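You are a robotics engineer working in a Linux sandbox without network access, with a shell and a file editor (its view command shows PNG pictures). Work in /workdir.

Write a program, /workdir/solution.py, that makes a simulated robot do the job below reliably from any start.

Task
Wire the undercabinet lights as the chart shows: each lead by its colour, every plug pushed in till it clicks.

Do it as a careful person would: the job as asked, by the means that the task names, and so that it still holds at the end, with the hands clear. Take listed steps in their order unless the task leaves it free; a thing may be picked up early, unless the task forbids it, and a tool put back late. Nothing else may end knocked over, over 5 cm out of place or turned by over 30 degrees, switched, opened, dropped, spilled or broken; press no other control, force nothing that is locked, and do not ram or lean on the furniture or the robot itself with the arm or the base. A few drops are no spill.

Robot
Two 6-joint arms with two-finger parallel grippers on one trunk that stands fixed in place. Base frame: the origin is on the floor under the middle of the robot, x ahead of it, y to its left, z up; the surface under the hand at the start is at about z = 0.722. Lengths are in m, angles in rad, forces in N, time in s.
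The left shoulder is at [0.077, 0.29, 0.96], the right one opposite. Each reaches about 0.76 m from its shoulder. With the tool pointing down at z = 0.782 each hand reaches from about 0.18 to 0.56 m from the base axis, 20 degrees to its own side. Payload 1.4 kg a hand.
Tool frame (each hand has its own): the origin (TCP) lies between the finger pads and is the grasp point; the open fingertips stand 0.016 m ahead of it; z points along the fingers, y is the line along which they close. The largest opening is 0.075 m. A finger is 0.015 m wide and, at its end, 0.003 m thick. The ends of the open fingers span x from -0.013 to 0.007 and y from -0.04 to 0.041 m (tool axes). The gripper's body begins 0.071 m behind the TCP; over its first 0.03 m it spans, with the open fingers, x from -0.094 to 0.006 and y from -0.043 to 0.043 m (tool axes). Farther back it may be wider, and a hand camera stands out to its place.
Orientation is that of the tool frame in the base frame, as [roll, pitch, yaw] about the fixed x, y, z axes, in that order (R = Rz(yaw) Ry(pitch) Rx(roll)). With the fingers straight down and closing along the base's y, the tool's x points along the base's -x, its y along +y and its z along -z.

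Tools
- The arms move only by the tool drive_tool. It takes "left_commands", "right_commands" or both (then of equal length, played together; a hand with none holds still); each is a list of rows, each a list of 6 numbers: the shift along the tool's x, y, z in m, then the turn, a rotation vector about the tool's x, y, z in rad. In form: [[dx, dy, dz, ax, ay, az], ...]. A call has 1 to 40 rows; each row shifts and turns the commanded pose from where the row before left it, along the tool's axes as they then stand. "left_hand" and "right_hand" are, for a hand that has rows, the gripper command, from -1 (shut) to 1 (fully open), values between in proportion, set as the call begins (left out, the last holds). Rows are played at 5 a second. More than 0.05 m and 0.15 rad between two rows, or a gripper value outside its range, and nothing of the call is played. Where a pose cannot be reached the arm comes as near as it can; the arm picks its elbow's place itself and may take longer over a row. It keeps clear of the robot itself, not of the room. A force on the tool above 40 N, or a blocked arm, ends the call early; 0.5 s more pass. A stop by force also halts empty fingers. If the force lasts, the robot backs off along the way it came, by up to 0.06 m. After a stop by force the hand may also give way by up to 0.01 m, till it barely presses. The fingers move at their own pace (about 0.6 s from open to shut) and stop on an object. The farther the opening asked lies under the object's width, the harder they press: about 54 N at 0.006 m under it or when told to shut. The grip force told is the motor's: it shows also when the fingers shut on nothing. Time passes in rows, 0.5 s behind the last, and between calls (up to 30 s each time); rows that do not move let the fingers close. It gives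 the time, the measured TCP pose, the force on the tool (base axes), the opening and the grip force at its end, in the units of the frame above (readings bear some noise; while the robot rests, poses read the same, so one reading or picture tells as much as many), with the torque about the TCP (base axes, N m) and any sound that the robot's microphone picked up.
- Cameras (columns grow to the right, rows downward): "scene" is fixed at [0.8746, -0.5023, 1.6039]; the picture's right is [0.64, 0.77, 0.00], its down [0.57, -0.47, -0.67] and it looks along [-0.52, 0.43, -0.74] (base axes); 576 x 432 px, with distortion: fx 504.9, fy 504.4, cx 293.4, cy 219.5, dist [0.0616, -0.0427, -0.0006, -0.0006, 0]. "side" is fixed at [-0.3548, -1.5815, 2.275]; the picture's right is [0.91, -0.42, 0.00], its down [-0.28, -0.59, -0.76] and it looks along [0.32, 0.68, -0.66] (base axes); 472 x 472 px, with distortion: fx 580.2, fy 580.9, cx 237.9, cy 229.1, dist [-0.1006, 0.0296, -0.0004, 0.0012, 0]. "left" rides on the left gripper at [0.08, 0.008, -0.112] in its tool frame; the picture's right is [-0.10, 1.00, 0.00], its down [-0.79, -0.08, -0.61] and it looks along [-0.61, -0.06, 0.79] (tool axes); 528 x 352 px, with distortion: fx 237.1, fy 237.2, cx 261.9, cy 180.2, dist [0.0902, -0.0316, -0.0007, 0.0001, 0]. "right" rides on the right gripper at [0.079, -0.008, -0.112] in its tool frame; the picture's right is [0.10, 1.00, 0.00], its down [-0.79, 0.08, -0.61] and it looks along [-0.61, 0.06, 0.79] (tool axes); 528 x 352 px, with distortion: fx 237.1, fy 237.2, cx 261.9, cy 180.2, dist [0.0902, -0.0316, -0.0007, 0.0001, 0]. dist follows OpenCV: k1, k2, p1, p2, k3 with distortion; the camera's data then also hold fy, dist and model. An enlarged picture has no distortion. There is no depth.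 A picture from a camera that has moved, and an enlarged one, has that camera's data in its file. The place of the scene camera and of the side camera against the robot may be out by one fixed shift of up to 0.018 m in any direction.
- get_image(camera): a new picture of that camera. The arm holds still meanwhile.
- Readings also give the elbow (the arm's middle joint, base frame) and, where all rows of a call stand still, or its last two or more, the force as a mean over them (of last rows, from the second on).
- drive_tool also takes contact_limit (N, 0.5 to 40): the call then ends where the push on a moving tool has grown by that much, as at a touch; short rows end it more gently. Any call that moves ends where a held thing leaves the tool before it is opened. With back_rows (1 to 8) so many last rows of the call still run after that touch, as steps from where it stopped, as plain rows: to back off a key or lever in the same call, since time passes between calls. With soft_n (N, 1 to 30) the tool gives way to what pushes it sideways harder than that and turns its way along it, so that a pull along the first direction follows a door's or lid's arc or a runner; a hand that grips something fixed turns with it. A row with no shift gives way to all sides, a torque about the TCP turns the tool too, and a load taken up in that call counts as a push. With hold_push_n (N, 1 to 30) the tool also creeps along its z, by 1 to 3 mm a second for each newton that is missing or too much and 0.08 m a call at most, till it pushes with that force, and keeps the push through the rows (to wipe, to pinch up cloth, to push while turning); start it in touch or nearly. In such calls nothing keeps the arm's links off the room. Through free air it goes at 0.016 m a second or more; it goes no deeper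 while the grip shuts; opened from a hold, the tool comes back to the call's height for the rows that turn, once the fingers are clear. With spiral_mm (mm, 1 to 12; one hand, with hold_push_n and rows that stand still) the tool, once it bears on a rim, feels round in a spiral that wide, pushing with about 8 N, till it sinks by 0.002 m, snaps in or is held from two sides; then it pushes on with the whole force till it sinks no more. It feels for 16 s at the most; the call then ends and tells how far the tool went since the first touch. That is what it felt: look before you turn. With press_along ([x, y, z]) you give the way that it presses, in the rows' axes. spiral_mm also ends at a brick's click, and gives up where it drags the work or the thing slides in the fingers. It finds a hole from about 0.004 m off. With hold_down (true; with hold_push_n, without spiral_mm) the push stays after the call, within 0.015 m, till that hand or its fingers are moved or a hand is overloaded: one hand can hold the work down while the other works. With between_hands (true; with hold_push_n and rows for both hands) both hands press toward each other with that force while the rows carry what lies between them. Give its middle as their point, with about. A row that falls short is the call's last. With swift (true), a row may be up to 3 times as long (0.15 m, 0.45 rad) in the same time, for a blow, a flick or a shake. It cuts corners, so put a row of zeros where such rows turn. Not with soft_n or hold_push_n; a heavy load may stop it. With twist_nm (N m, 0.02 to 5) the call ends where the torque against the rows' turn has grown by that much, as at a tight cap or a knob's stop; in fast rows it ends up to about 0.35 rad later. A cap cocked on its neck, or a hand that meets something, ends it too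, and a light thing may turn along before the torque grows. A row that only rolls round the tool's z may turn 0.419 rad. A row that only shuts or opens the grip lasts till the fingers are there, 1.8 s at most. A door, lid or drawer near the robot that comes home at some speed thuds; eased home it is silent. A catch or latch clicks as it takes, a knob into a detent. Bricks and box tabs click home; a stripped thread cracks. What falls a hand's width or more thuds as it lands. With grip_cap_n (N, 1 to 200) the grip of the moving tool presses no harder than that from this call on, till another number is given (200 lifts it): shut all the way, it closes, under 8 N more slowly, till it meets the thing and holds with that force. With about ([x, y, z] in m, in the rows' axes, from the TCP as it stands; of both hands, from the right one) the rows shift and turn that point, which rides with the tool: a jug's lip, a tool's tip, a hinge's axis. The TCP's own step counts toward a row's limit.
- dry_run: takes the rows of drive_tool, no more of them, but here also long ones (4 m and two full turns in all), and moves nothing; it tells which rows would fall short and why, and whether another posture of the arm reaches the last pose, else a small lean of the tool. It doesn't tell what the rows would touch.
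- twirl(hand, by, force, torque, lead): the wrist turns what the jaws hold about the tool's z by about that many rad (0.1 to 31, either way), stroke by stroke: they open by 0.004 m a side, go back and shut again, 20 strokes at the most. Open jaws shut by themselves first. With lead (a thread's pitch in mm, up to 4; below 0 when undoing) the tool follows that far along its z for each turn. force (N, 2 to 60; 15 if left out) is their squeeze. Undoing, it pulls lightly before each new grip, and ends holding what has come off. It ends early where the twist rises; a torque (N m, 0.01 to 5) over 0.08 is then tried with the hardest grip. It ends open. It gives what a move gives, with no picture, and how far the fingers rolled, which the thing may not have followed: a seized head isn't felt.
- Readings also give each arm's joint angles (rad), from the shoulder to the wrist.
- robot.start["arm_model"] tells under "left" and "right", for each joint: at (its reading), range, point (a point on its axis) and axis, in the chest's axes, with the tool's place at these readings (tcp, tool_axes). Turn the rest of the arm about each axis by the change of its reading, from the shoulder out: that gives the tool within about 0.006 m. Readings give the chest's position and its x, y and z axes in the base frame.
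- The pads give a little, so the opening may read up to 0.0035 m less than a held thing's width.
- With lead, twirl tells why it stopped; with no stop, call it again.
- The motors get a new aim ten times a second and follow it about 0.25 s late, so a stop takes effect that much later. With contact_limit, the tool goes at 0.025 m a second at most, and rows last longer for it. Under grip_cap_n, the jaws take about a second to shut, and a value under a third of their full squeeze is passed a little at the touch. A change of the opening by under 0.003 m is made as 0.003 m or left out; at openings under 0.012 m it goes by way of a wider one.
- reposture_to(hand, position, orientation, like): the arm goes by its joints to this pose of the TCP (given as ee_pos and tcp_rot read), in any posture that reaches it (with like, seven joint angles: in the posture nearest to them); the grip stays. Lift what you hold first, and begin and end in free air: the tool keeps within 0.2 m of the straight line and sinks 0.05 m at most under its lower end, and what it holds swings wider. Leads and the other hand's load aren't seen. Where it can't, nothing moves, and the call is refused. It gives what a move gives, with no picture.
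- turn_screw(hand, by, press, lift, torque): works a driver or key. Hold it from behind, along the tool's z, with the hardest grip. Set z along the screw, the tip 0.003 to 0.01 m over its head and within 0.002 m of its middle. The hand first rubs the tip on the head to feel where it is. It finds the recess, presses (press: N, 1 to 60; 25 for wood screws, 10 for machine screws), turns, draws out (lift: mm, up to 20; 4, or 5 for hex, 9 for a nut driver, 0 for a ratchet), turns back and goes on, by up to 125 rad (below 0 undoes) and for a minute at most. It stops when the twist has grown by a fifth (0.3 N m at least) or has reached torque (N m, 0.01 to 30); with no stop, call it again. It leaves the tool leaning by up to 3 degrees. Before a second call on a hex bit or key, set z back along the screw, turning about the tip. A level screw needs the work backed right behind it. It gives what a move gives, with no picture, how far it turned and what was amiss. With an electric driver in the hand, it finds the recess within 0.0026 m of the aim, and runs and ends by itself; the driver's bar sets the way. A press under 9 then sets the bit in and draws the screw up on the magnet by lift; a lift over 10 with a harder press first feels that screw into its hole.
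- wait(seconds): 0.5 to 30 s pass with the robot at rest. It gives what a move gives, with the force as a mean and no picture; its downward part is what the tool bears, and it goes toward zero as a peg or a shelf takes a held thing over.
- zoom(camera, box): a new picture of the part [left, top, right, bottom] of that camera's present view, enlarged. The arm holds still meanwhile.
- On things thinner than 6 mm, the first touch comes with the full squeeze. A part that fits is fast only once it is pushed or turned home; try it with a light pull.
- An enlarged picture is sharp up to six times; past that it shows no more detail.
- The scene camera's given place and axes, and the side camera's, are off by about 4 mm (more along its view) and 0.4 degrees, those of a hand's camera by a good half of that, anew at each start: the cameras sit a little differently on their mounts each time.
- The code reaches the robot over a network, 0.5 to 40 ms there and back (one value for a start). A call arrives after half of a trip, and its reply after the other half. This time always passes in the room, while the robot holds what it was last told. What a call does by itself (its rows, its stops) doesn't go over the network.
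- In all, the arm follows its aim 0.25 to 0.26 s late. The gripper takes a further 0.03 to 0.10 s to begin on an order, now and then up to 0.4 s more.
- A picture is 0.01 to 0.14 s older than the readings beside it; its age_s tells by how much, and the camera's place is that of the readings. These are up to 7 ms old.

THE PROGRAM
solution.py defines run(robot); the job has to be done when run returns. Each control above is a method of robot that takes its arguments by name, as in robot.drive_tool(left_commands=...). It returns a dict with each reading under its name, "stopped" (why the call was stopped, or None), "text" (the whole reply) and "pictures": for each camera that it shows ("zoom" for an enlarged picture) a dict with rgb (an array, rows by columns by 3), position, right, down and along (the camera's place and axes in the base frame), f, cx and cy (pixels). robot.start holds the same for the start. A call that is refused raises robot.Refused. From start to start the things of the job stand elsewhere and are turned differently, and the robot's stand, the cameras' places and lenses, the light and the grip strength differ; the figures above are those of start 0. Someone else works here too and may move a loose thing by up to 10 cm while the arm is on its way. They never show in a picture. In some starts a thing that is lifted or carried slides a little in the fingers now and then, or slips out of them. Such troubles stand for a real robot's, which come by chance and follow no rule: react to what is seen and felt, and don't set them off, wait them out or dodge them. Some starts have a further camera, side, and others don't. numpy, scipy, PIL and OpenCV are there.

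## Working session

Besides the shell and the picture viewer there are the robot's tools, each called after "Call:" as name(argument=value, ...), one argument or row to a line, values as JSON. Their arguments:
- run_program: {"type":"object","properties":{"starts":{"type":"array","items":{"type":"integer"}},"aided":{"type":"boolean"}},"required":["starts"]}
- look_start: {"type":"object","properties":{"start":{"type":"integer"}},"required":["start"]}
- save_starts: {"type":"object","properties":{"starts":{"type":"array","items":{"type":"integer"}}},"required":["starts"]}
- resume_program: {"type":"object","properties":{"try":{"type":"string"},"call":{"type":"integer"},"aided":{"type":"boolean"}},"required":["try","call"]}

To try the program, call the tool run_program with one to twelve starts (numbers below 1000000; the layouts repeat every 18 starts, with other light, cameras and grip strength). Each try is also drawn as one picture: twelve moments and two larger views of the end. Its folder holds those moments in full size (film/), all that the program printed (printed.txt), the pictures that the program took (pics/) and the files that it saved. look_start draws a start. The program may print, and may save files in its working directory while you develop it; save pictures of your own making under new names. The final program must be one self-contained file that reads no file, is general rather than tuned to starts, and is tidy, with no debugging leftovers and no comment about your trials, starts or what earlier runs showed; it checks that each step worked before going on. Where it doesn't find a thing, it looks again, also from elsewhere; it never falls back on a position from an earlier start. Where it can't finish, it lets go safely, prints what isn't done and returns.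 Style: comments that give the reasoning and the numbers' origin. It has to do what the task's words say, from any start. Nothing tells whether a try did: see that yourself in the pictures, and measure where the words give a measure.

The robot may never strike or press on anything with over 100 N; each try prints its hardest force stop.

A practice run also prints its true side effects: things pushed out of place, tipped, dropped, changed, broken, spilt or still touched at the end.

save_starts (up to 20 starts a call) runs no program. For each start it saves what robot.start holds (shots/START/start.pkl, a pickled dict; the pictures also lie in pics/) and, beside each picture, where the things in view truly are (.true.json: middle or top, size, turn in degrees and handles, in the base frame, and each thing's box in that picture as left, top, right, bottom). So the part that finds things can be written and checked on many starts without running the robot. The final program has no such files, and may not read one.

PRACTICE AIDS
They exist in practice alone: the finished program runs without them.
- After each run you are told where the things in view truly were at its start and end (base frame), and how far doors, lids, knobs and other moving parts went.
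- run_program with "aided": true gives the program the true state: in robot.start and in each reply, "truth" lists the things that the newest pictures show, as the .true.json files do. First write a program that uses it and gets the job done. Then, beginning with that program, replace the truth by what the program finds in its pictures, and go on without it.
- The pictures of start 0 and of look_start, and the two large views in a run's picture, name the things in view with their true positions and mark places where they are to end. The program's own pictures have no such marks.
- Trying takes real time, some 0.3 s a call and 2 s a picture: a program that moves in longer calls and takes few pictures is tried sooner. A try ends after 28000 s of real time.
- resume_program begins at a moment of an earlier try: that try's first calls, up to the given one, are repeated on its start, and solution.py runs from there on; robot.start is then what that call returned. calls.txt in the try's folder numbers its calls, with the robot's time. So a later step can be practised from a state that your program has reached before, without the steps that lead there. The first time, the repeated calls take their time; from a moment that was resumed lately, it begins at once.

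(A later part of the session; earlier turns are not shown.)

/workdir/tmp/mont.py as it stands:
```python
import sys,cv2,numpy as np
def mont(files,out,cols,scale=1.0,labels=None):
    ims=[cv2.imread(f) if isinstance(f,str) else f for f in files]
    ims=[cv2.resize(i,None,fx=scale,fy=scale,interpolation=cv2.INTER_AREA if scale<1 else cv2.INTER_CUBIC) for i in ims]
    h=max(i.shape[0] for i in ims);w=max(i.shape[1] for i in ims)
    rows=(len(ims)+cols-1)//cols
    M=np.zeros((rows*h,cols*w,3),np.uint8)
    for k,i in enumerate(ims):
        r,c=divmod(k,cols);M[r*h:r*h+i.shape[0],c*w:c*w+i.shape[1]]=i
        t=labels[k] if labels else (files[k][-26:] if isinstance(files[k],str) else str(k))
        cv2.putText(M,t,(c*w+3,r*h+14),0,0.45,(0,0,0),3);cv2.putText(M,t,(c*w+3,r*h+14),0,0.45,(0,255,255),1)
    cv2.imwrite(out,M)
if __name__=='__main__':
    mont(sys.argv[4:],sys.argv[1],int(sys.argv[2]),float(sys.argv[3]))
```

Call:
run_program(
  starts=[97,101,106,96,91,95,98,103,104,107,108,110],
  aided=true,
)

```text
start 97: the program ran to its end; ended at 705 s after 575 calls; force stops 0; side effects: none; picture: runs/040_start97/film.png
truly, at the start (base frame, m): red lead middle [0.552, 0.377, 0.725]; red plug middle [0.42, 0.379, 0.729], turned -82.0 degrees; red plug middle [0.426, 0.338, 0.729], turned -82.0 degrees; blue lead middle [0.447, 0.3, 0.725]; blue plug middle [0.316, 0.299, 0.729], turned -80.0 degrees; blue plug middle [0.323, 0.258, 0.729], turned -80.0 degrees; green lead middle [0.432, -0.373, 0.725]; green plug middle [0.32, -0.299, 0.729], turned -90.0 degrees; green plug middle [0.32, -0.341, 0.729], turned -90.0 degrees; yellow lead middle [0.396, -0.511, 0.725]; yellow plug middle [0.271, -0.471, 0.729], turned -98.0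 degrees; yellow plug middle [0.265, -0.513, 0.729], turned -98.0 degrees
truly, at the end (base frame, m): red lead middle [0.344, 0.045, 0.741]; red plug middle [0.466, -0.028, 0.758], turned 64.0 degrees; red plug middle [0.466, 0.143, 0.758], turned 90.0 degrees; blue lead middle [0.345, -0.049, 0.738]; blue plug middle [0.466, -0.12, 0.758], turned 7.0 degrees; blue plug middle [0.466, 0.048, 0.758], turned 91.0 degrees; green lead middle [0.356, -0.155, 0.736]; green plug middle [0.466, -0.242, 0.758], turned 89.0 degrees; green plug middle [0.466, -0.166, 0.758], turned 90.0 degrees; yellow lead middle [0.356, -0.194, 0.739]; yellow plug middle [0.466, -0.33, 0.758], turned 90.0 degrees; yellow plug middle [0.466, -0.074, 0.758], turned 91.0 degrees
Trying anew: injected slip
Trying anew: injected slip
Trying anew: injected slip
All eight plugs are in.

start 101: the program ran to its end; ended at 714 s after 587 calls; force stops 0; side effects: none; picture: runs/040_start101/film.png
truly, at the start (base frame, m): red lead middle [0.554, 0.586, 0.725]; red plug middle [0.423, 0.594, 0.729], turned -84.0 degrees; red plug middle [0.427, 0.552, 0.729], turned -84.0 degrees; blue lead middle [0.392, 0.459, 0.725]; blue plug middle [0.261, 0.446, 0.729], turned -75.0 degrees; blue plug middle [0.271, 0.406, 0.729], turned -75.0 degrees; green lead middle [0.381, -0.18, 0.725]; green plug middle [0.252, -0.148, 0.729], turned -69.0 degrees; green plug middle [0.267, -0.187, 0.729], turned -69.0 degrees; yellow lead middle [0.509, -0.332, 0.725]; yellow plug middle [0.378, -0.347, 0.729], turned -74.0 degrees; yellow plug middle [0.39, -0.387, 0.729], turned -74.0 degrees
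truly, at the end (base frame, m): red lead middle [0.295, 0.247, 0.737]; red plug middle [0.416, 0.172, 0.758], turned 90.0 degrees; red plug middle [0.416, 0.343, 0.758], turned 90.0 degrees; blue lead middle [0.295, 0.16, 0.735]; blue plug middle [0.416, 0.08, 0.758], turned 90.0 degrees; blue plug middle [0.416, 0.248, 0.758], turned 91.0 degrees; green lead middle [0.304, 0.042, 0.735]; green plug middle [0.416, -0.042, 0.758], turned 90.0 degrees; green plug middle [0.416, 0.034, 0.758], turned 90.0 degrees; yellow lead middle [0.307, 0.004, 0.737]; yellow plug middle [0.416, -0.13, 0.758], turned 90.0 degrees; yellow plug middle [0.416, 0.126, 0.758], turned 91.0 degrees
Trying anew: injected slip
Trying anew: injected slip
Trying anew: injected slip
All eight plugs are in.

start 106: the program ran to its end; ended at 696 s after 563 calls; force stops 0; side effects: none; picture: runs/040_start106/film.png
truly, at the start (base frame, m): red lead middle [0.448, 0.402, 0.725]; red plug middle [0.316, 0.408, 0.729], turned -83.0 degrees; red plug middle [0.321, 0.366, 0.729], turned -83.0 degrees; blue lead middle [0.482, 0.196, 0.751]; blue plug middle [0.39, 0.265, 0.729], turned -110.0 degrees; blue plug middle [0.375, 0.225, 0.729], turned -110.0 degrees; green lead middle [0.458, -0.367, 0.725]; green plug middle [0.352, -0.287, 0.729], turned -101.0 degrees; green plug middle [0.344, -0.328, 0.729], turned -101.0 degrees; yellow lead middle [0.542, -0.479, 0.725]; yellow plug middle [0.414, -0.507, 0.729], turned -69.0 degrees; yellow plug middle [0.429, -0.546, 0.729], turned -69.0 degrees
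truly, at the end (base frame, m): red lead middle [0.295, 0.095, 0.737]; red plug middle [0.416, 0.022, 0.758], turned 90.0 degrees; red plug middle [0.416, 0.193, 0.758], turned 90.0 degrees; blue lead middle [0.316, -0.012, 0.737]; blue plug middle [0.416, 0.098, 0.758], turned -90.0 degrees; blue plug middle [0.416, -0.07, 0.758], turned -90.0 degrees; green lead middle [0.308, -0.169, 0.752]; green plug middle [0.416, -0.192, 0.758], turned -90.0 degrees; green plug middle [0.416, -0.116, 0.758], turned -90.0 degrees; yellow lead middle [0.306, -0.152, 0.737]; yellow plug middle [0.415, -0.28, 0.758], turned 90.0 degrees; yellow plug middle [0.416, -0.024, 0.758], turned 90.0 degrees
Trying anew: injected slip
Trying anew: injected slip
Trying anew: injected slip
All eight plugs are in.

start 96: the program ran to its end; ended at 780 s after 637 calls; force stops 0; side effects: none; picture: runs/040_start96/film.png
truly, at the start (base frame, m): red lead middle [0.643, 0.51, 0.725]; red plug middle [0.521, 0.561, 0.729], turned -103.0 degrees; red plug middle [0.512, 0.52, 0.729], turned -103.0 degrees; blue lead middle [0.5, 0.391, 0.726]; blue plug middle [0.451, 0.35, 0.729], turned -120.0 degrees; blue plug middle [0.43, 0.314, 0.729], turned -120.0 degrees; green lead middle [0.55, -0.204, 0.725]; green plug middle [0.419, -0.185, 0.729], turned -89.0 degrees; green plug middle [0.42, -0.227, 0.729], turned -89.0 degrees; yellow lead middle [0.532, -0.369, 0.725]; yellow plug middle [0.405, -0.337, 0.729], turned -95.0 degrees; yellow plug middle [0.401, -0.379, 0.729], turned -95.0 degrees
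truly, at the end (base frame, m): red lead middle [0.394, 0.254, 0.736]; red plug middle [0.516, 0.172, 0.758], turned 90.0 degrees; red plug middle [0.516, 0.343, 0.758], turned 91.0 degrees; blue lead middle [0.416, 0.119, 0.738]; blue plug middle [0.516, 0.08, 0.758], turned 89.0 degrees; blue plug middle [0.516, 0.248, 0.758], turned 90.0 degrees; green lead middle [0.395, 0.021, 0.741]; green plug middle [0.516, -0.042, 0.758], turned 90.0 degrees; green plug middle [0.516, 0.034, 0.758], turned -90.0 degrees; yellow lead middle [0.405, 0.004, 0.74]; yellow plug middle [0.516, -0.13, 0.758], turned 89.0 degrees; yellow plug middle [0.516, 0.126, 0.758], turned -90.0 degrees
Trying anew: injected slip
Trying anew: injected slip
Trying anew: injected slip
All eight plugs are in.

start 91: the program ran to its end; ended at 901 s after 732 calls; force stops 0; side effects: none; picture: runs/040_start91/film.png
truly, at the start (base frame, m): red lead middle [0.597, 0.628, 0.725]; red plug middle [0.477, 0.573, 0.729], turned -56.0 degrees; red plug middle [0.5, 0.539, 0.729], turned -56.0 degrees; blue lead middle [0.573, 0.456, 0.725]; blue plug middle [0.442, 0.472, 0.729], turned -88.0 degrees; blue plug middle [0.444, 0.43, 0.729], turned -88.0 degrees; green lead middle [0.436, -0.192, 0.725]; green plug middle [0.333, -0.11, 0.729], turned -119.0 degrees; green plug middle [0.312, -0.146, 0.729], turned -119.0 degrees; yellow lead middle [0.465, -0.339, 0.725]; yellow plug middle [0.341, -0.296, 0.729], turned -100.0 degrees; yellow plug middle [0.334, -0.338, 0.729], turned -100.0 degrees
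truly, at the end (base frame, m): red lead middle [0.344, 0.249, 0.738]; red plug middle [0.466, 0.172, 0.758], turned 90.0 degrees; red plug middle [0.466, 0.343, 0.758], turned 91.0 degrees; blue lead middle [0.348, 0.147, 0.736]; blue plug middle [0.466, 0.08, 0.758], turned 88.0 degrees; blue plug middle [0.466, 0.248, 0.758], turned 91.0 degrees; green lead middle [0.342, 0.015, 0.734]; green plug middle [0.465, -0.042, 0.757], turned 90.0 degrees; green plug middle [0.466, 0.034, 0.758], turned 90.0 degrees; yellow lead middle [0.356, 0.004, 0.739]; yellow plug middle [0.466, -0.13, 0.758], turned 90.0 degrees; yellow plug middle [0.466, 0.126, 0.758], turned 109.0 degrees
Trying anew: injected slip
Trying anew: injected slip
Trying anew: the left hand doesn't get to where it is sent
Trying anew: injected slip
All eight plugs are in.

start 95: the program ran to its end; ended at 963 s after 844 calls; force stops 2, the hardest at 62 N; side effects: none; picture: runs/040_start95/film.png
truly, at the start (base frame, m): red lead middle [0.56, 0.331, 0.725]; red plug middle [0.439, 0.382, 0.729], turned -104.0 degrees; red plug middle [0.429, 0.342, 0.729], turned -104.0 degrees; blue lead middle [0.392, 0.195, 0.725]; blue plug middle [0.267, 0.153, 0.729], turned -62.0 degrees; blue plug middle [0.287, 0.116, 0.729], turned -62.0 degrees; green lead middle [0.394, -0.466, 0.725]; green plug middle [0.296, -0.378, 0.729], turned -123.0 degrees; green plug middle [0.273, -0.413, 0.729], turned -123.0 degrees; yellow lead middle [0.398, -0.437, 0.727]; yellow plug middle [0.28, -0.488, 0.729], turned -57.0 degrees; yellow plug middle [0.303, -0.523, 0.729], turned -57.0 degrees
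truly, at the end (base frame, m): red lead middle [0.343, 0.151, 0.735]; red plug middle [0.465, 0.142, 0.758], turned 102.0 degrees; red plug middle [0.442, 0.105, 0.729], turned 37.0 degrees; blue lead middle [0.344, -0.034, 0.739]; blue plug middle [0.466, -0.12, 0.758], turned 92.0 degrees; blue plug middle [0.466, 0.047, 0.758], turned 91.0 degrees; green lead middle [0.342, -0.185, 0.735]; green plug middle [0.465, -0.242, 0.758], turned 90.0 degrees; green plug middle [0.466, -0.166, 0.758], turned 90.0 degrees; yellow lead middle [0.353, -0.203, 0.74]; yellow plug middle [0.466, -0.33, 0.758], turned 90.0 degrees; yellow plug middle [0.466, -0.074, 0.758], turned 90.0 degrees
Trying anew: injected slip
Trying anew: injected slip
Trying anew: the fingers closed on something other than the red plug alone
Trying anew: injected slip
Trying anew: the red cord doesn't lie as it was seen
Trying anew: the red cord doesn't lie as it was seen
Trying anew: the red cord doesn't lie as it was seen
Trying anew: the red cord doesn't lie as it was seen
Trying anew: the red cord doesn't lie as it was seen
Trying anew: the red cord doesn't lie as it was seen
Trying anew: the left arm was stopped: stopped in row 3 (left hand): the force on the tool passed its limit at 62 N (the readings are from after the stop); the commanded pose is now the measured one
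Letting go on the spot: the left arm was stopped: stopped in row 3 (left hand): the force on the tool passed its limit at 56 N (the readings are from after the stop); the commanded pose is now the measured one
Trying anew: the red cord doesn't lie as it was seen
Trying anew: the fingers didn't close on the red cord alone
Trying anew: the fingers didn't close on the red cord alone
Trying anew: the fingers didn't close on the red cord alone
Trying anew: the red cord doesn't lie as it was seen
Trying anew: the red cord doesn't lie as it was seen
Trying anew: the red cord doesn't lie as it was seen
Trying anew: the red cord doesn't lie as it was seen
Trying anew: the red cord doesn't lie as it was seen
Trying anew: the red cord doesn't lie as it was seen
Trying anew: the red cord doesn't lie as it was seen
Trying anew: the red cord doesn't lie as it was seen
Trying anew: the red cord doesn't lie as it was seen
Not done, or not seen to be home: red in DIMMER IN

start 98: the program ran to its end; ended at 741 s after 595 calls; force stops 0; side effects: none; picture: runs/040_start98/film.png
truly, at the start (base frame, m): red lead middle [0.552, 0.393, 0.725]; red plug middle [0.429, 0.44, 0.729], turned -101.0 degrees; red plug middle [0.42, 0.399, 0.729], turned -101.0 degrees; blue lead middle [0.375, 0.341, 0.725]; blue plug middle [0.263, 0.402, 0.729], turned -118.0 degrees; blue plug middle [0.244, 0.365, 0.729], turned -118.0 degrees; green lead middle [0.451, -0.313, 0.726]; green plug middle [0.319, -0.297, 0.729], turned -81.0 degrees; green plug middle [0.325, -0.338, 0.729], turned -81.0 degrees; yellow lead middle [0.36, -0.374, 0.725]; yellow plug middle [0.233, -0.409, 0.729], turned -65.0 degrees; yellow plug middle [0.25, -0.447, 0.729], turned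 -65.0 degrees
truly, at the end (base frame, m): red lead middle [0.295, 0.145, 0.737]; red plug middle [0.416, 0.072, 0.758], turned 90.0 degrees; red plug middle [0.416, 0.243, 0.758], turned 90.0 degrees; blue lead middle [0.297, 0.047, 0.734]; blue plug middle [0.416, -0.02, 0.758], turned 90.0 degrees; blue plug middle [0.416, 0.147, 0.758], turned 91.0 degrees; green lead middle [0.294, -0.082, 0.735]; green plug middle [0.416, -0.142, 0.758], turned 90.0 degrees; green plug middle [0.416, -0.066, 0.758], turned 90.0 degrees; yellow lead middle [0.306, -0.103, 0.739]; yellow plug middle [0.416, -0.23, 0.758], turned 90.0 degrees; yellow plug middle [0.416, 0.026, 0.758], turned 90.0 degrees
Trying anew: injected slip
Trying anew: injected slip
Trying anew: injected slip
All eight plugs are in.

start 103: the program ran to its end; ended at 743 s after 594 calls; force stops 0; side effects: none; picture: runs/040_start103/film.png
truly, at the start (base frame, m): red lead middle [0.541, 0.332, 0.725]; red plug middle [0.411, 0.355, 0.729], turned -91.0 degrees; red plug middle [0.411, 0.313, 0.729], turned -91.0 degrees; blue lead middle [0.425, 0.308, 0.751]; blue plug middle [0.313, 0.365, 0.729], turned -104.0 degrees; blue plug middle [0.302, 0.324, 0.729], turned -104.0 degrees; green lead middle [0.419, -0.342, 0.725]; green plug middle [0.304, -0.277, 0.729], turned -110.0 degrees; green plug middle [0.289, -0.316, 0.729], turned -110.0 degrees; yellow lead middle [0.545, -0.511, 0.725]; yellow plug middle [0.425, -0.459, 0.729], turned -104.0 degrees; yellow plug middle [0.414, -0.5, 0.729], turned -104.0 degrees
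truly, at the end (base frame, m): red lead middle [0.295, 0.146, 0.737]; red plug middle [0.416, 0.072, 0.758], turned 90.0 degrees; red plug middle [0.416, 0.243, 0.758], turned 90.0 degrees; blue lead middle [0.299, 0.049, 0.736]; blue plug middle [0.416, -0.02, 0.758], turned 90.0 degrees; blue plug middle [0.416, 0.148, 0.758], turned 90.0 degrees; green lead middle [0.292, -0.084, 0.735]; green plug middle [0.416, -0.142, 0.758], turned 89.0 degrees; green plug middle [0.416, -0.066, 0.758], turned 90.0 degrees; yellow lead middle [0.31, -0.094, 0.738]; yellow plug middle [0.416, -0.23, 0.758], turned 90.0 degrees; yellow plug middle [0.416, 0.026, 0.758], turned -90.0 degrees
Trying anew: injected slip
Trying anew: injected slip
Trying anew: injected slip
All eight plugs are in.

start 104: the program ran to its end; ended at 763 s after 621 calls; force stops 0; side effects: none; picture: runs/040_start104/film.png
truly, at the start (base frame, m): red lead middle [0.444, 0.53, 0.725]; red plug middle [0.312, 0.521, 0.729], turned -77.0 degrees; red plug middle [0.321, 0.48, 0.729], turned -77.0 degrees; blue lead middle [0.369, 0.389, 0.725]; blue plug middle [0.247, 0.437, 0.729], turned -103.0 degrees; blue plug middle [0.237, 0.396, 0.729], turned -103.0 degrees; green lead middle [0.366, -0.287, 0.725]; green plug middle [0.236, -0.267, 0.729], turned -89.0 degrees; green plug middle [0.236, -0.309, 0.729], turned -89.0 degrees; yellow lead middle [0.56, -0.404, 0.725]; yellow plug middle [0.431, -0.377, 0.729], turned -92.0 degrees; yellow plug middle [0.43, -0.419, 0.729], turned -92.0 degrees
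truly, at the end (base frame, m): red lead middle [0.295, 0.195, 0.737]; red plug middle [0.416, 0.122, 0.758], turned 90.0 degrees; red plug middle [0.416, 0.293, 0.758], turned 90.0 degrees; blue lead middle [0.295, 0.108, 0.734]; blue plug middle [0.416, 0.03, 0.758], turned 90.0 degrees; blue plug middle [0.416, 0.198, 0.758], turned 91.0 degrees; green lead middle [0.298, -0.023, 0.737]; green plug middle [0.416, -0.092, 0.758], turned 90.0 degrees; green plug middle [0.416, -0.016, 0.758], turned 114.0 degrees; yellow lead middle [0.305, -0.049, 0.74]; yellow plug middle [0.416, -0.18, 0.758], turned 90.0 degrees; yellow plug middle [0.416, 0.076, 0.758], turned 90.0 degrees
Trying anew: injected slip
Trying anew: injected slip
Trying anew: injected slip
All eight plugs are in.

start 107: the program ran to its end; ended at 709 s after 573 calls; force stops 0; side effects: none; picture: runs/040_start107/film.png
truly, at the start (base frame, m): red lead middle [0.64, 0.443, 0.725]; red plug middle [0.518, 0.395, 0.729], turned -59.0 degrees; red plug middle [0.539, 0.359, 0.729], turned -59.0 degrees; blue lead middle [0.478, 0.21, 0.725]; blue plug middle [0.361, 0.232, 0.729], turned -113.0 degrees; blue plug middle [0.345, 0.193, 0.729], turned -113.0 degrees; green lead middle [0.565, -0.41, 0.725]; green plug middle [0.446, -0.357, 0.729], turned -67.0 degrees; green plug middle [0.463, -0.395, 0.729], turned -67.0 degrees; yellow lead middle [0.487, -0.452, 0.725]; yellow plug middle [0.373, -0.382, 0.729], turned -105.0 degrees; yellow plug middle [0.362, -0.423, 0.729], turned -105.0 degrees
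truly, at the end (base frame, m): red lead middle [0.394, 0.048, 0.741]; red plug middle [0.516, -0.028, 0.758], turned -64.0 degrees; red plug middle [0.516, 0.143, 0.758], turned 90.0 degrees; blue lead middle [0.401, -0.066, 0.739]; blue plug middle [0.516, -0.12, 0.758], turned -88.0 degrees; blue plug middle [0.516, 0.048, 0.758], turned 90.0 degrees; green lead middle [0.425, -0.137, 0.736]; green plug middle [0.516, -0.242, 0.758], turned 89.0 degrees; green plug middle [0.516, -0.166, 0.758], turned 90.0 degrees; yellow lead middle [0.406, -0.191, 0.74]; yellow plug middle [0.516, -0.33, 0.758], turned 90.0 degrees; yellow plug middle [0.516, -0.074, 0.758], turned -90.0 degrees
Trying anew: injected slip
Trying anew: injected slip
Trying anew: injected slip
All eight plugs are in.

start 108: the program ran to its end; ended at 720 s after 600 calls; force stops 0; side effects: none; picture: runs/040_start108/film.png
truly, at the start (base frame, m): red lead middle [0.502, 0.394, 0.725]; red plug middle [0.41, 0.488, 0.729], turned -126.0 degrees; red plug middle [0.385, 0.454, 0.729], turned -126.0 degrees; blue lead middle [0.363, 0.403, 0.73]; blue plug middle [0.234, 0.381, 0.729], turned -70.0 degrees; blue plug middle [0.248, 0.341, 0.729], turned -70.0 degrees; green lead middle [0.39, -0.284, 0.725]; green plug middle [0.258, -0.258, 0.729], turned -68.0 degrees; green plug middle [0.274, -0.297, 0.729], turned -68.0 degrees; yellow lead middle [0.353, -0.467, 0.725]; yellow plug middle [0.237, -0.405, 0.729], turned -109.0 degrees; yellow plug middle [0.223, -0.445, 0.729], turned -109.0 degrees
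truly, at the end (base frame, m): red lead middle [0.296, 0.146, 0.737]; red plug middle [0.416, 0.072, 0.758], turned 90.0 degrees; red plug middle [0.416, 0.243, 0.758], turned 90.0 degrees; blue lead middle [0.295, 0.058, 0.734]; blue plug middle [0.416, -0.02, 0.758], turned 90.0 degrees; blue plug middle [0.416, 0.148, 0.758], turned 91.0 degrees; green lead middle [0.302, -0.063, 0.734]; green plug middle [0.416, -0.142, 0.758], turned 90.0 degrees; green plug middle [0.416, -0.066, 0.758], turned 90.0 degrees; yellow lead middle [0.306, -0.1, 0.738]; yellow plug middle [0.416, -0.23, 0.758], turned 90.0 degrees; yellow plug middle [0.416, 0.026, 0.758], turned 90.0 degrees
Trying anew: injected slip
Trying anew: injected slip
Trying anew: injected slip
All eight plugs are in.

start 110: the program ran to its end; ended at 773 s after 633 calls; force stops 0; side effects: none; picture: runs/040_start110/film.png
truly, at the start (base frame, m): red lead middle [0.463, 0.491, 0.725]; red plug middle [0.332, 0.504, 0.729], turned -87.0 degrees; red plug middle [0.334, 0.462, 0.729], turned -87.0 degrees; blue lead middle [0.473, 0.394, 0.725]; blue plug middle [0.357, 0.332, 0.729], turned -53.0 degrees; blue plug middle [0.382, 0.298, 0.729], turned -53.0 degrees; green lead middle [0.396, -0.294, 0.725]; green plug middle [0.3, -0.203, 0.729], turned -124.0 degrees; green plug middle [0.277, -0.238, 0.729], turned -124.0 degrees; yellow lead middle [0.404, -0.408, 0.725]; yellow plug middle [0.273, -0.422, 0.729], turned -75.0 degrees; yellow plug middle [0.284, -0.462, 0.729], turned -75.0 degrees
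truly, at the end (base frame, m): red lead middle [0.296, 0.14, 0.74]; red plug middle [0.416, 0.072, 0.758], turned 33.0 degrees; red plug middle [0.416, 0.243, 0.758], turned 90.0 degrees; blue lead middle [0.294, 0.058, 0.736]; blue plug middle [0.416, -0.02, 0.758], turned 90.0 degrees; blue plug middle [0.416, 0.148, 0.758], turned 90.0 degrees; green lead middle [0.307, -0.141, 0.742]; green plug middle [0.416, -0.142, 0.758], turned -91.0 degrees; green plug middle [0.416, -0.066, 0.758], turned -90.0 degrees; yellow lead middle [0.305, -0.096, 0.741]; yellow plug middle [0.416, -0.23, 0.758], turned 90.0 degrees; yellow plug middle [0.416, 0.026, 0.758], turned 69.0 degrees
Trying anew: injected slip
Trying anew: injected slip
Trying anew: injected slip
All eight plugs are in.
```

```bash
cd /workdir && grep -v "^\[[0-9]*\] \(learn \|push\|gate2\|touch\|hole\|rub\|edge roll\|inhand\|DEPTH\|T0\)" runs/040_start95/log.txt | cut -c1-210 | sed -n '/SURVEY red/,$p' | head -120; ls runs/040_start95/*cord.jpg | xargs
```

```text
[150] SURVEY red [-50.8 438.6   7.3 166.1   1.8  -0.3] [-40.6 479.1   7.  166.3  -0.    0.9] truth [ -43.  492.    7. -104.   90.] [ -53.  452.    7. -104.   90.]
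[152] spot red [-40.6 479.1 166.3] [-38.8 479.3   7.4 165.8  -1.4  -1.3] 121 0.87
[153] over [-0.3  0.1  0.7 -0.2 -0.2 -0.2] room 0.19 elbow 1.3
[157] closed 0.0131 [ 0.9  0.9 -0.8  0.1 -0.  -0.2] [-0.2  0.3 -0.7] 0.032
[157] landing [ -85.    70.     6.9 -102.6    0.     0. ] -1.0
[161] INJECT [-119.4  206.8  478.    43.6    6.6  -35.7]
[162] TROUBLE injected slip
[170] spot red [-44. 204. -60.] [-43.6 204.5   8.  -61.9   3.4  -3.2] 106 0.83
[171] spot red [-64.  200.  -97.5] [-65.6 199.    8.1 -94.2  -3.9  -2.2] 115 0.83
[174] SURVEY red [-65.6 199.    8.1 -94.2  -3.9  -2.2] [-43.6 204.5   8.  -61.9   3.4  -3.2] truth [-68. 212.   8. -93.  92.] [-46. 217.   8. 118.  87.]
[176] spot red [-65.6 199.  -94.2] [-65.6 200.4   7.5 -93.6  -2.3   0.6] 144 0.96
[179] over [ 1.1 -0.3  0.3 -0.  -0.2  0. ] room 0.203 elbow 1.878
[180] backing off 24.1 0.7
[181] backing off 22.3 0.7
[182] backing off 18.7 0.7
[183] backing off 15.9 0.7
[185] closed 0.0 [-1.2 -2.2  9.1 -0.6  0.6  0.3] [-2.5  2.2  9.7] 0.022
[185] TROUBLE the fingers closed on something other than the red plug alone
[192] spot red [-58. 198. -90.] [-57.7 196.5   7.4 -91.5  -1.1  -2.8] 113 0.82
[193] spot red [-38.  204.  -67.5] [-37.3 205.    7.5 -64.5  -0.6  -4.6] 105 0.82
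[196] SURVEY red [-57.7 196.5   7.4 -91.5  -1.1  -2.8] [-37.3 205.    7.5 -64.5  -0.6  -4.6] truth [-60. 209.   7.  78.  90.] [-40. 218.   7. -14.  90.]
[196] BY CORD [-57.7 196.5   7.4 -91.5  -1.1  -2.8]
[199] over [-0.3 -0.3  0.  -0.   0.1 -0.2] room 0.117 elbow 1.88
[201] closed 0.0019 [ 3.6  3.6  0.4  1.2 -0.6 -0.2] [ 3.1 -0.9  7.9] 0.032
[201] landing [-135.   280.     6.9  -81.8    0.     0. ] -1.0
[204] INJECT [-130.1  302.1   87.   -39.5   -0.3   -1.4]
[205] TROUBLE injected slip
[213] spot red [ -80.   242.  -127.5] [ -81.5  241.5    8.9 -129.1    0.8  -18.5] 108 0.81
[214] spot red [-34. 206. -60.] [-34.2 206.6   8.8 -57.4  -4.8  -6.7] 122 0.95
[217] SURVEY red [-34.2 206.6   8.8 -57.4  -4.8  -6.7] [ -81.5  241.5    8.9 -129.1    0.8  -18.5] truth [-84. 255.   9. 140.  90.] [-36. 220.   8. -57.  94.]
[219] spot red [ -81.5  241.5 -129.1] [ -82.4  241.2    8.6 -129.4   -0.1  -17.5] 142 0.97
[223] over [ 1.5 -0.4  0.4 -0.1 -0.3 -0. ] room 0.218 elbow 1.396
[226] closed 0.0131 [-0.5  0.3  0.8  0.2  0.3  0.2] [-1.  -0.5  3. ] 0.022
[251] SEATED DRIVER OUT [-14.8  -0.9   0.1   0.6  -0.   -0.8] [ 2.2 -1.5  0.1] 
[256] INSPECT DRIVER OUT [ 0.2  0.1  0.1  5.7 -1.1  0.3] 0.74 hole 0.0 truth [-16. 253.  36. 103.  90.] [-46. 215.   7.  35.  90.]
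[260] spot red [-44.  202.  -52.5] [-44.1 202.2   7.5 -53.8   1.4  -2.6] 114 0.88
[263] SURVEY red [-44.1 202.2   7.5 -53.8   1.4  -2.6] truth [-16. 253.  36. 103.  90.] [-46. 215.   7.  35.  90.]
[263] BY CORD [-44.1 202.2   7.5 -53.8   1.4  -2.6]
[265] TROUBLE the red cord doesn't lie as it was seen
[272] spot red [-44.  202.  -52.5] [-44.1 202.3   7.4 -54.1   0.8  -2.9] 119 0.92
[275] SURVEY red [-44.1 202.3   7.4 -54.1   0.8  -2.9] truth [-16. 253.  36. 103.  90.] [-46. 215.   7.  35.  90.]
[275] BY CORD [-44.1 202.3   7.4 -54.1   0.8  -2.9]
[277] TROUBLE the red cord doesn't lie as it was seen
[284] spot red [-44.  202.  -52.5] [-44.  202.4   7.2 -54.5   0.1  -3. ] 116 0.91
[287] SURVEY red [-44.  202.4   7.2 -54.5   0.1  -3. ] truth [-16. 253.  36. 103.  90.] [-46. 215.   7.  35.  90.]
[287] BY CORD [-44.  202.4   7.2 -54.5   0.1  -3. ]
[289] TROUBLE the red cord doesn't lie as it was seen
[296] spot red [-44.  202.  -52.5] [-44.  202.3   7.3 -54.6  -0.   -3.3] 120 0.94
[299] SURVEY red [-44.  202.3   7.3 -54.6  -0.   -3.3] truth [-16. 253.  36. 103.  90.] [-46. 215.   7.  35.  90.]
[299] BY CORD [-44.  202.3   7.3 -54.6  -0.   -3.3]
[301] TROUBLE the red cord doesn't lie as it was seen
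[308] spot red [-44.  202.  -52.5] [-44.  202.4   7.3 -54.4   0.3  -3.1] 122 0.95
[311] SURVEY red [-44.  202.4   7.3 -54.4   0.3  -3.1] truth [-16. 253.  36. 103.  90.] [-46. 215.   7.  35.  90.]
[311] BY CORD [-44.  202.4   7.3 -54.4   0.3  -3.1]
[313] TROUBLE the red cord doesn't lie as it was seen
[320] spot red [-44.  202.  -52.5] [-44.  202.4   7.3 -54.4   0.3  -3.1] 118 0.92
[323] SURVEY red [-44.  202.4   7.3 -54.4   0.3  -3.1] truth [-16. 253.  36. 103.  90.] [-46. 215.   7.  35.  90.]
[323] BY CORD [-44.  202.4   7.3 -54.4   0.3  -3.1]
[325] TROUBLE the red cord doesn't lie as it was seen
[332] spot red [-44.  202.  -52.5] [-44.1 202.4   7.3 -54.3   0.5  -3. ] 120 0.93
[335] SURVEY red [-44.1 202.4   7.3 -54.3   0.5  -3. ] truth [-16. 253.  36. 103.  90.] [-46. 215.   7.  35.  90.]
[335] BY CORD [-44.1 202.4   7.3 -54.3   0.5  -3. ]
[341] over [ 0.5 -0.2 -0.7 -0.1 -0.1  0.1] room 0.096 elbow 1.965
[345] closed 0.0013 [ 0.2 -0.  -0.9  0.5  0.1 -0.3] [-2.7  1.7  1.9] 0.022
[346] landing [-135.   190.     6.9  -37.6    0.     0. ] -1.0
[347] STOPPED stops so far: 1, the hardest at 62 N / stopped in row 3 (left hand): the force on the tool passed its limit at 62 N (the readings are from after the stop); the commanded pose is now the measured o
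[347] TROUBLE the left arm was stopped: stopped in row 3 (left hand): the force on the tool passed its limit at 62 N (the readings are from after the stop); the commanded pose is now the measured one
[351] STOPPED stops so far: 2, the hardest at 62 N / stopped in row 3 (left hand): the force on the tool passed its limit at 56 N (the readings are from after the stop); the commanded pose is now the measured o
[357] spot red [-38.  202.  -52.5] [-38.  201.7   7.3 -52.8   0.3  -3.5] 109 0.84
[360] SURVEY red [-38.  201.7   7.3 -52.8   0.3  -3.5] truth [-18. 252.  37. 151.  87.] [-41. 215.   7.  37.  90.]
[360] BY CORD [-38.  201.7   7.3 -52.8   0.3  -3.5]
[362] TROUBLE the red cord doesn't lie as it was seen
[372] mount [ 0.2  1.2 -1.4  0.   0.   0. ]
[386] spot green [-182.  -280.   142.5] [-183.1 -279.     7.3  146.3   -1.2   -0.9] 124 0.89
[387] spot green [-200. -322.  -60.] [-206.  -313.7    7.7  145.7   -3.2   -0.6] 107 0.91
[390] SURVEY green [-183.1 -279.     7.3  146.3   -1.2   -0.9] [-206.  -313.7    7.7  145.7   -3.2   -0.6] truth [-187. -268.    7. -123.   90.] [-211. -303.    7. -123.   90.]
[392] spot green [-206.  -313.7  145.7] [-205.9 -313.     7.1  146.6   -0.6   -0.4] 135 0.95
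[395] over [-0.1  0.6 -0.9  0.1  0.1 -0.4] room 0.033 elbow 2.135
[397] closed 0.0131 [ 0.5  0.2 -0.4  0.1  0.  -0.3] [-2.6  1.9  3.5] 0.032
[397] landing [-110.   -70.     6.9   86.7    0.     0. ] 1.0
[400] hang [-126.6 -210.8  477.5  -92.9    0.8   48.2] [-106. -261.   41.  -22.    3.] [-123. -199.  475.  177.   83.]
[411] spot green [-108.  -276.   -37.5] [-108.9 -274.5    7.1  -38.9   -0.2    1.3] 133 0.95
[412] spot green [-108.   -60.    37.5] [-110.3  -61.    12.4   42.7   24.5   -4.1] 137 0.91
[415] SURVEY green [-110.3  -61.    12.4   42.7   24.5   -4.1] [-108.9 -274.5    7.1  -38.9   -0.2    1.3] truth [-113. -263.    7.   51.   90.] [-114.  -48.   12.  133.   65.]
[417] spot green [-110.3  -61.    42.7] [-109.2  -60.6   12.    43.2   24.2   -0.3] 151 1.0
[418] over [ 0.9 -0.   0.9  0.2  0.1 -0. ] room 0.113 elbow 1.885
[421] closed 0.0131 [-0.1  0.8 -1.2 -0.3  0.1  0.1] [ 4.3  1.4 -0.4] 0.022
[446] SEATED DIMMER C [-15.2   0.   -0.4  -0.5  -0.    0.4] [1.6 2.3 3.1] stops so far: 2, the hardest at 62 N
[451] INSPECT DIMMER C [ 0.7  0.4  0.1 -4.1 -0.8 -0.4] 0.75 hole 0.0 truth [-111. -264.    7.   49.   90.] [-17. -56.  36.  90.  90.]
[455] spot green [-106. -278.  -45.] [-107.5 -275.9    7.2  -40.8   -0.9   -0.7] 138 0.99
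[458] SURVEY green [-107.5 -275.9    7.2  -40.8   -0.9   -0.7] truth [-111. -264.    7.   49.   90.] [-17. -56.  36.  90.  90.]
[460] spot green [-107.5 -275.9  -40.8] [-108.9 -276.1    7.2  -41.1   -1.    -0.9] 144 0.95
[462] over [-0.4 -1.2  0.3 -0.1 -0.1 -0.5] room 0.075 elbow 2.47
[465] closed 0.0131 [ 0.4  0.3  0.3 -0.3  0.   0.2] [-4.3  1.   5.1] 0.032
[488] STOPPED stops so far: 3, the hardest at 62 N / stopped in row 3 (right hand): the arm was blocked; the commanded pose is now the measured one
[489] SEATED RANGE [-15.2   0.3   0.3  -0.7   1.6   0.6] [-3.1  0.9  0.4] stops so far: 3, the hardest at 62 N / stopped in row 3 (right hand): the arm was blocked; the commanded pose is now the measured one
[494] INSPECT RANGE [ 1.   0.4  0.1 -4.2  0.3 -0.6] 0.7 hole 0.0 truth [ -18. -132.   37.   90.   88.] [-17. -56.  36.  90.  90.]
[501] spot yellow [-170.  -428.  -172.5] [-173.7 -428.5    9.1 -169.2    8.5    2.5] 59 0.79
[505] spot yellow [-184.  -400.  -172.5] [-184.9 -400.     7.5 -169.4   -1.3   -2.6] 119 0.84
[505] SURVEY yellow [-184.9 -400.     7.5 -169.4   -1.3   -2.6] [-173.7 -428.5    9.1 -169.2    8.5    2.5] truth [-189. -388.    7.  -79.   90.] [-180. -417.    7.  -80.   90.]
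[507] spot yellow [-173.7 -428.5 -169.2] [-176.  -429.6    7.9 -170.8    3.4    2.1] 110 0.79
[511] over [-0.3  0.6 -1.2 -0.2  0.2 -0.3] room 0.043 elbow 1.864
[514] closed 0.0131 [ 0.8 -0.8  0.2 -0.2 -0.  -0.1] [-3.   2.9  2.8] 0.032
[514] landing [-135.  -190.     6.9   57.2    0.     0. ] 1.0
[517] hang [-122.2 -328.3  474.4 -125.6   -8.9   47.2] [ -93. -363.   33.  -32.    5.] [-120. -321.  469.  145.   92.]
[528] spot yellow [-132. -190.   30.] [-133.7 -189.8   11.9   33.9   22.6    2.1] 121 0.84
[532] spot yellow [-108.  -372.   -22.5] [-109.1 -372.3    7.5  -26.     0.8   -3.6] 119 0.92
[532] SURVEY yellow [-133.7 -189.8   11.9   33.9   22.6    2.1] [-109.1 -372.3    7.5  -26.     0.8   -3.6] truth [-115. -360.    7.   64.   90.] [-138. -178.   12.  124.   66.]
[534] spot yellow [-133.7 -189.8   33.9] [-133.8 -190.9   12.    32.9   23.    -1.9] 129 0.86
[536] over [ 1.1 -0.2 -0.9 -0.  -0.2 -0.2] room 0.077 elbow 2.194
[539] closed 0.0131 [-0.4 -0.2  0.7 -0.3 -0.1 -0. ] [ 2.1 -0.2  3.9] 0.022
[564] SEATED DIMMER A [-14.7  -0.   -0.5  -0.3   0.3   0.6] [-1.8 -0.4  1.9] stops so far: 3, the hardest at 62 N
[569] INSPECT DIMMER A [ 0.7  0.3  0.1 -6.2 -0.5 -0.3] 0.68 hole 0.0 truth [-120. -318.    7.    6.   90.] [-17.  36.  36.  90.  89.]
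[573] spot yellow [-114.  -332.   -82.5] [-115.  -329.9    7.1  -84.1   -0.6   -1.2] 115 0.87
[576] SURVEY yellow [-115.  -329.9    7.1  -84.1   -0.6   -1.2] truth [-120. -318.    7.    6.   90.] [-17.  36.  36.  90.  89.]
[578] spot yellow [-115.  -329.9  -84.1] [-115.1 -328.5    7.1  -83.8   -0.6   -0.5] 135 0.9
[579] over [ 0.8 -0.9 -0.8 -0.  -0.6 -0.9] room 0.148 elbow 2.258
[581] closed 0.0131 [-0.  -1.3 -1.3 -0.1  0.  -0.1] [-2.7  1.2  1.6] 0.032
[605] SEATED BAR [-16.   -0.3   0.4  -0.    0.4  -0.4] [ 0.6 -0.7  5.4] stops so far: 3, the hardest at 62 N
[610] INSPECT BAR [ 0.5  0.4  0.1 -5.  -1.  -0.5] 0.67 hole 0.0 truth [ -17. -220.   36.   90.   90.] [-17.  36.  36.  90.  90.]
runs/040_start95/v198_cord.jpg runs/040_start95/v265_cord.jpg runs/040_start95/v277_cord.jpg runs/040_start95/v289_cord.jpg runs/040_start95/v301_cord.jpg runs/040_start95/v313_cord.jpg runs/040_start95/v325_cord.jpg runs/040_start95/v337_cord.jpg runs/040_start95/v362_cord.jpg runs/040_start95/v666_cord.jpg runs/040_start95/v682_cord.jpg runs/040_start95/v701_cord.jpg runs/040_start95/v720_cord.jpg runs/040_start95/v732_cord.jpg runs/040_start95/v744_cord.jpg runs/040_start95/v756_cord.jpg runs/040_start95/v768_cord.jpg runs/040_start95/v780_cord.jpg runs/040_start95/v792_cord.jpg runs/040_start95/v804_cord.jpg runs/040_start95/v816_cord.jpg
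```

```bash
cd /workdir && d=runs/040_start95; ls $d | grep -E "^(v|s)(1[78]|26|33|34|35)" | grep jpg | xargs; python3 tmp/mont.py tmp/m.png 3 0.62 $d/v176_spot.jpg $d/v259_survey.jpg $d/v265_cord.jpg $d/v337_cord.jpg $d/s348_trouble.jpg $d/v666_cord.jpg
```

```text
s186_trouble.jpg s266_trouble.jpg s348_trouble.jpg v170_spot.jpg v171_spot.jpg v174_survey.jpg v176_spot.jpg v260_spot.jpg v263_survey.jpg v265_cord.jpg v331_survey.jpg v332_spot.jpg v335_survey.jpg v337_cord.jpg v356_survey.jpg v357_spot.jpg
```

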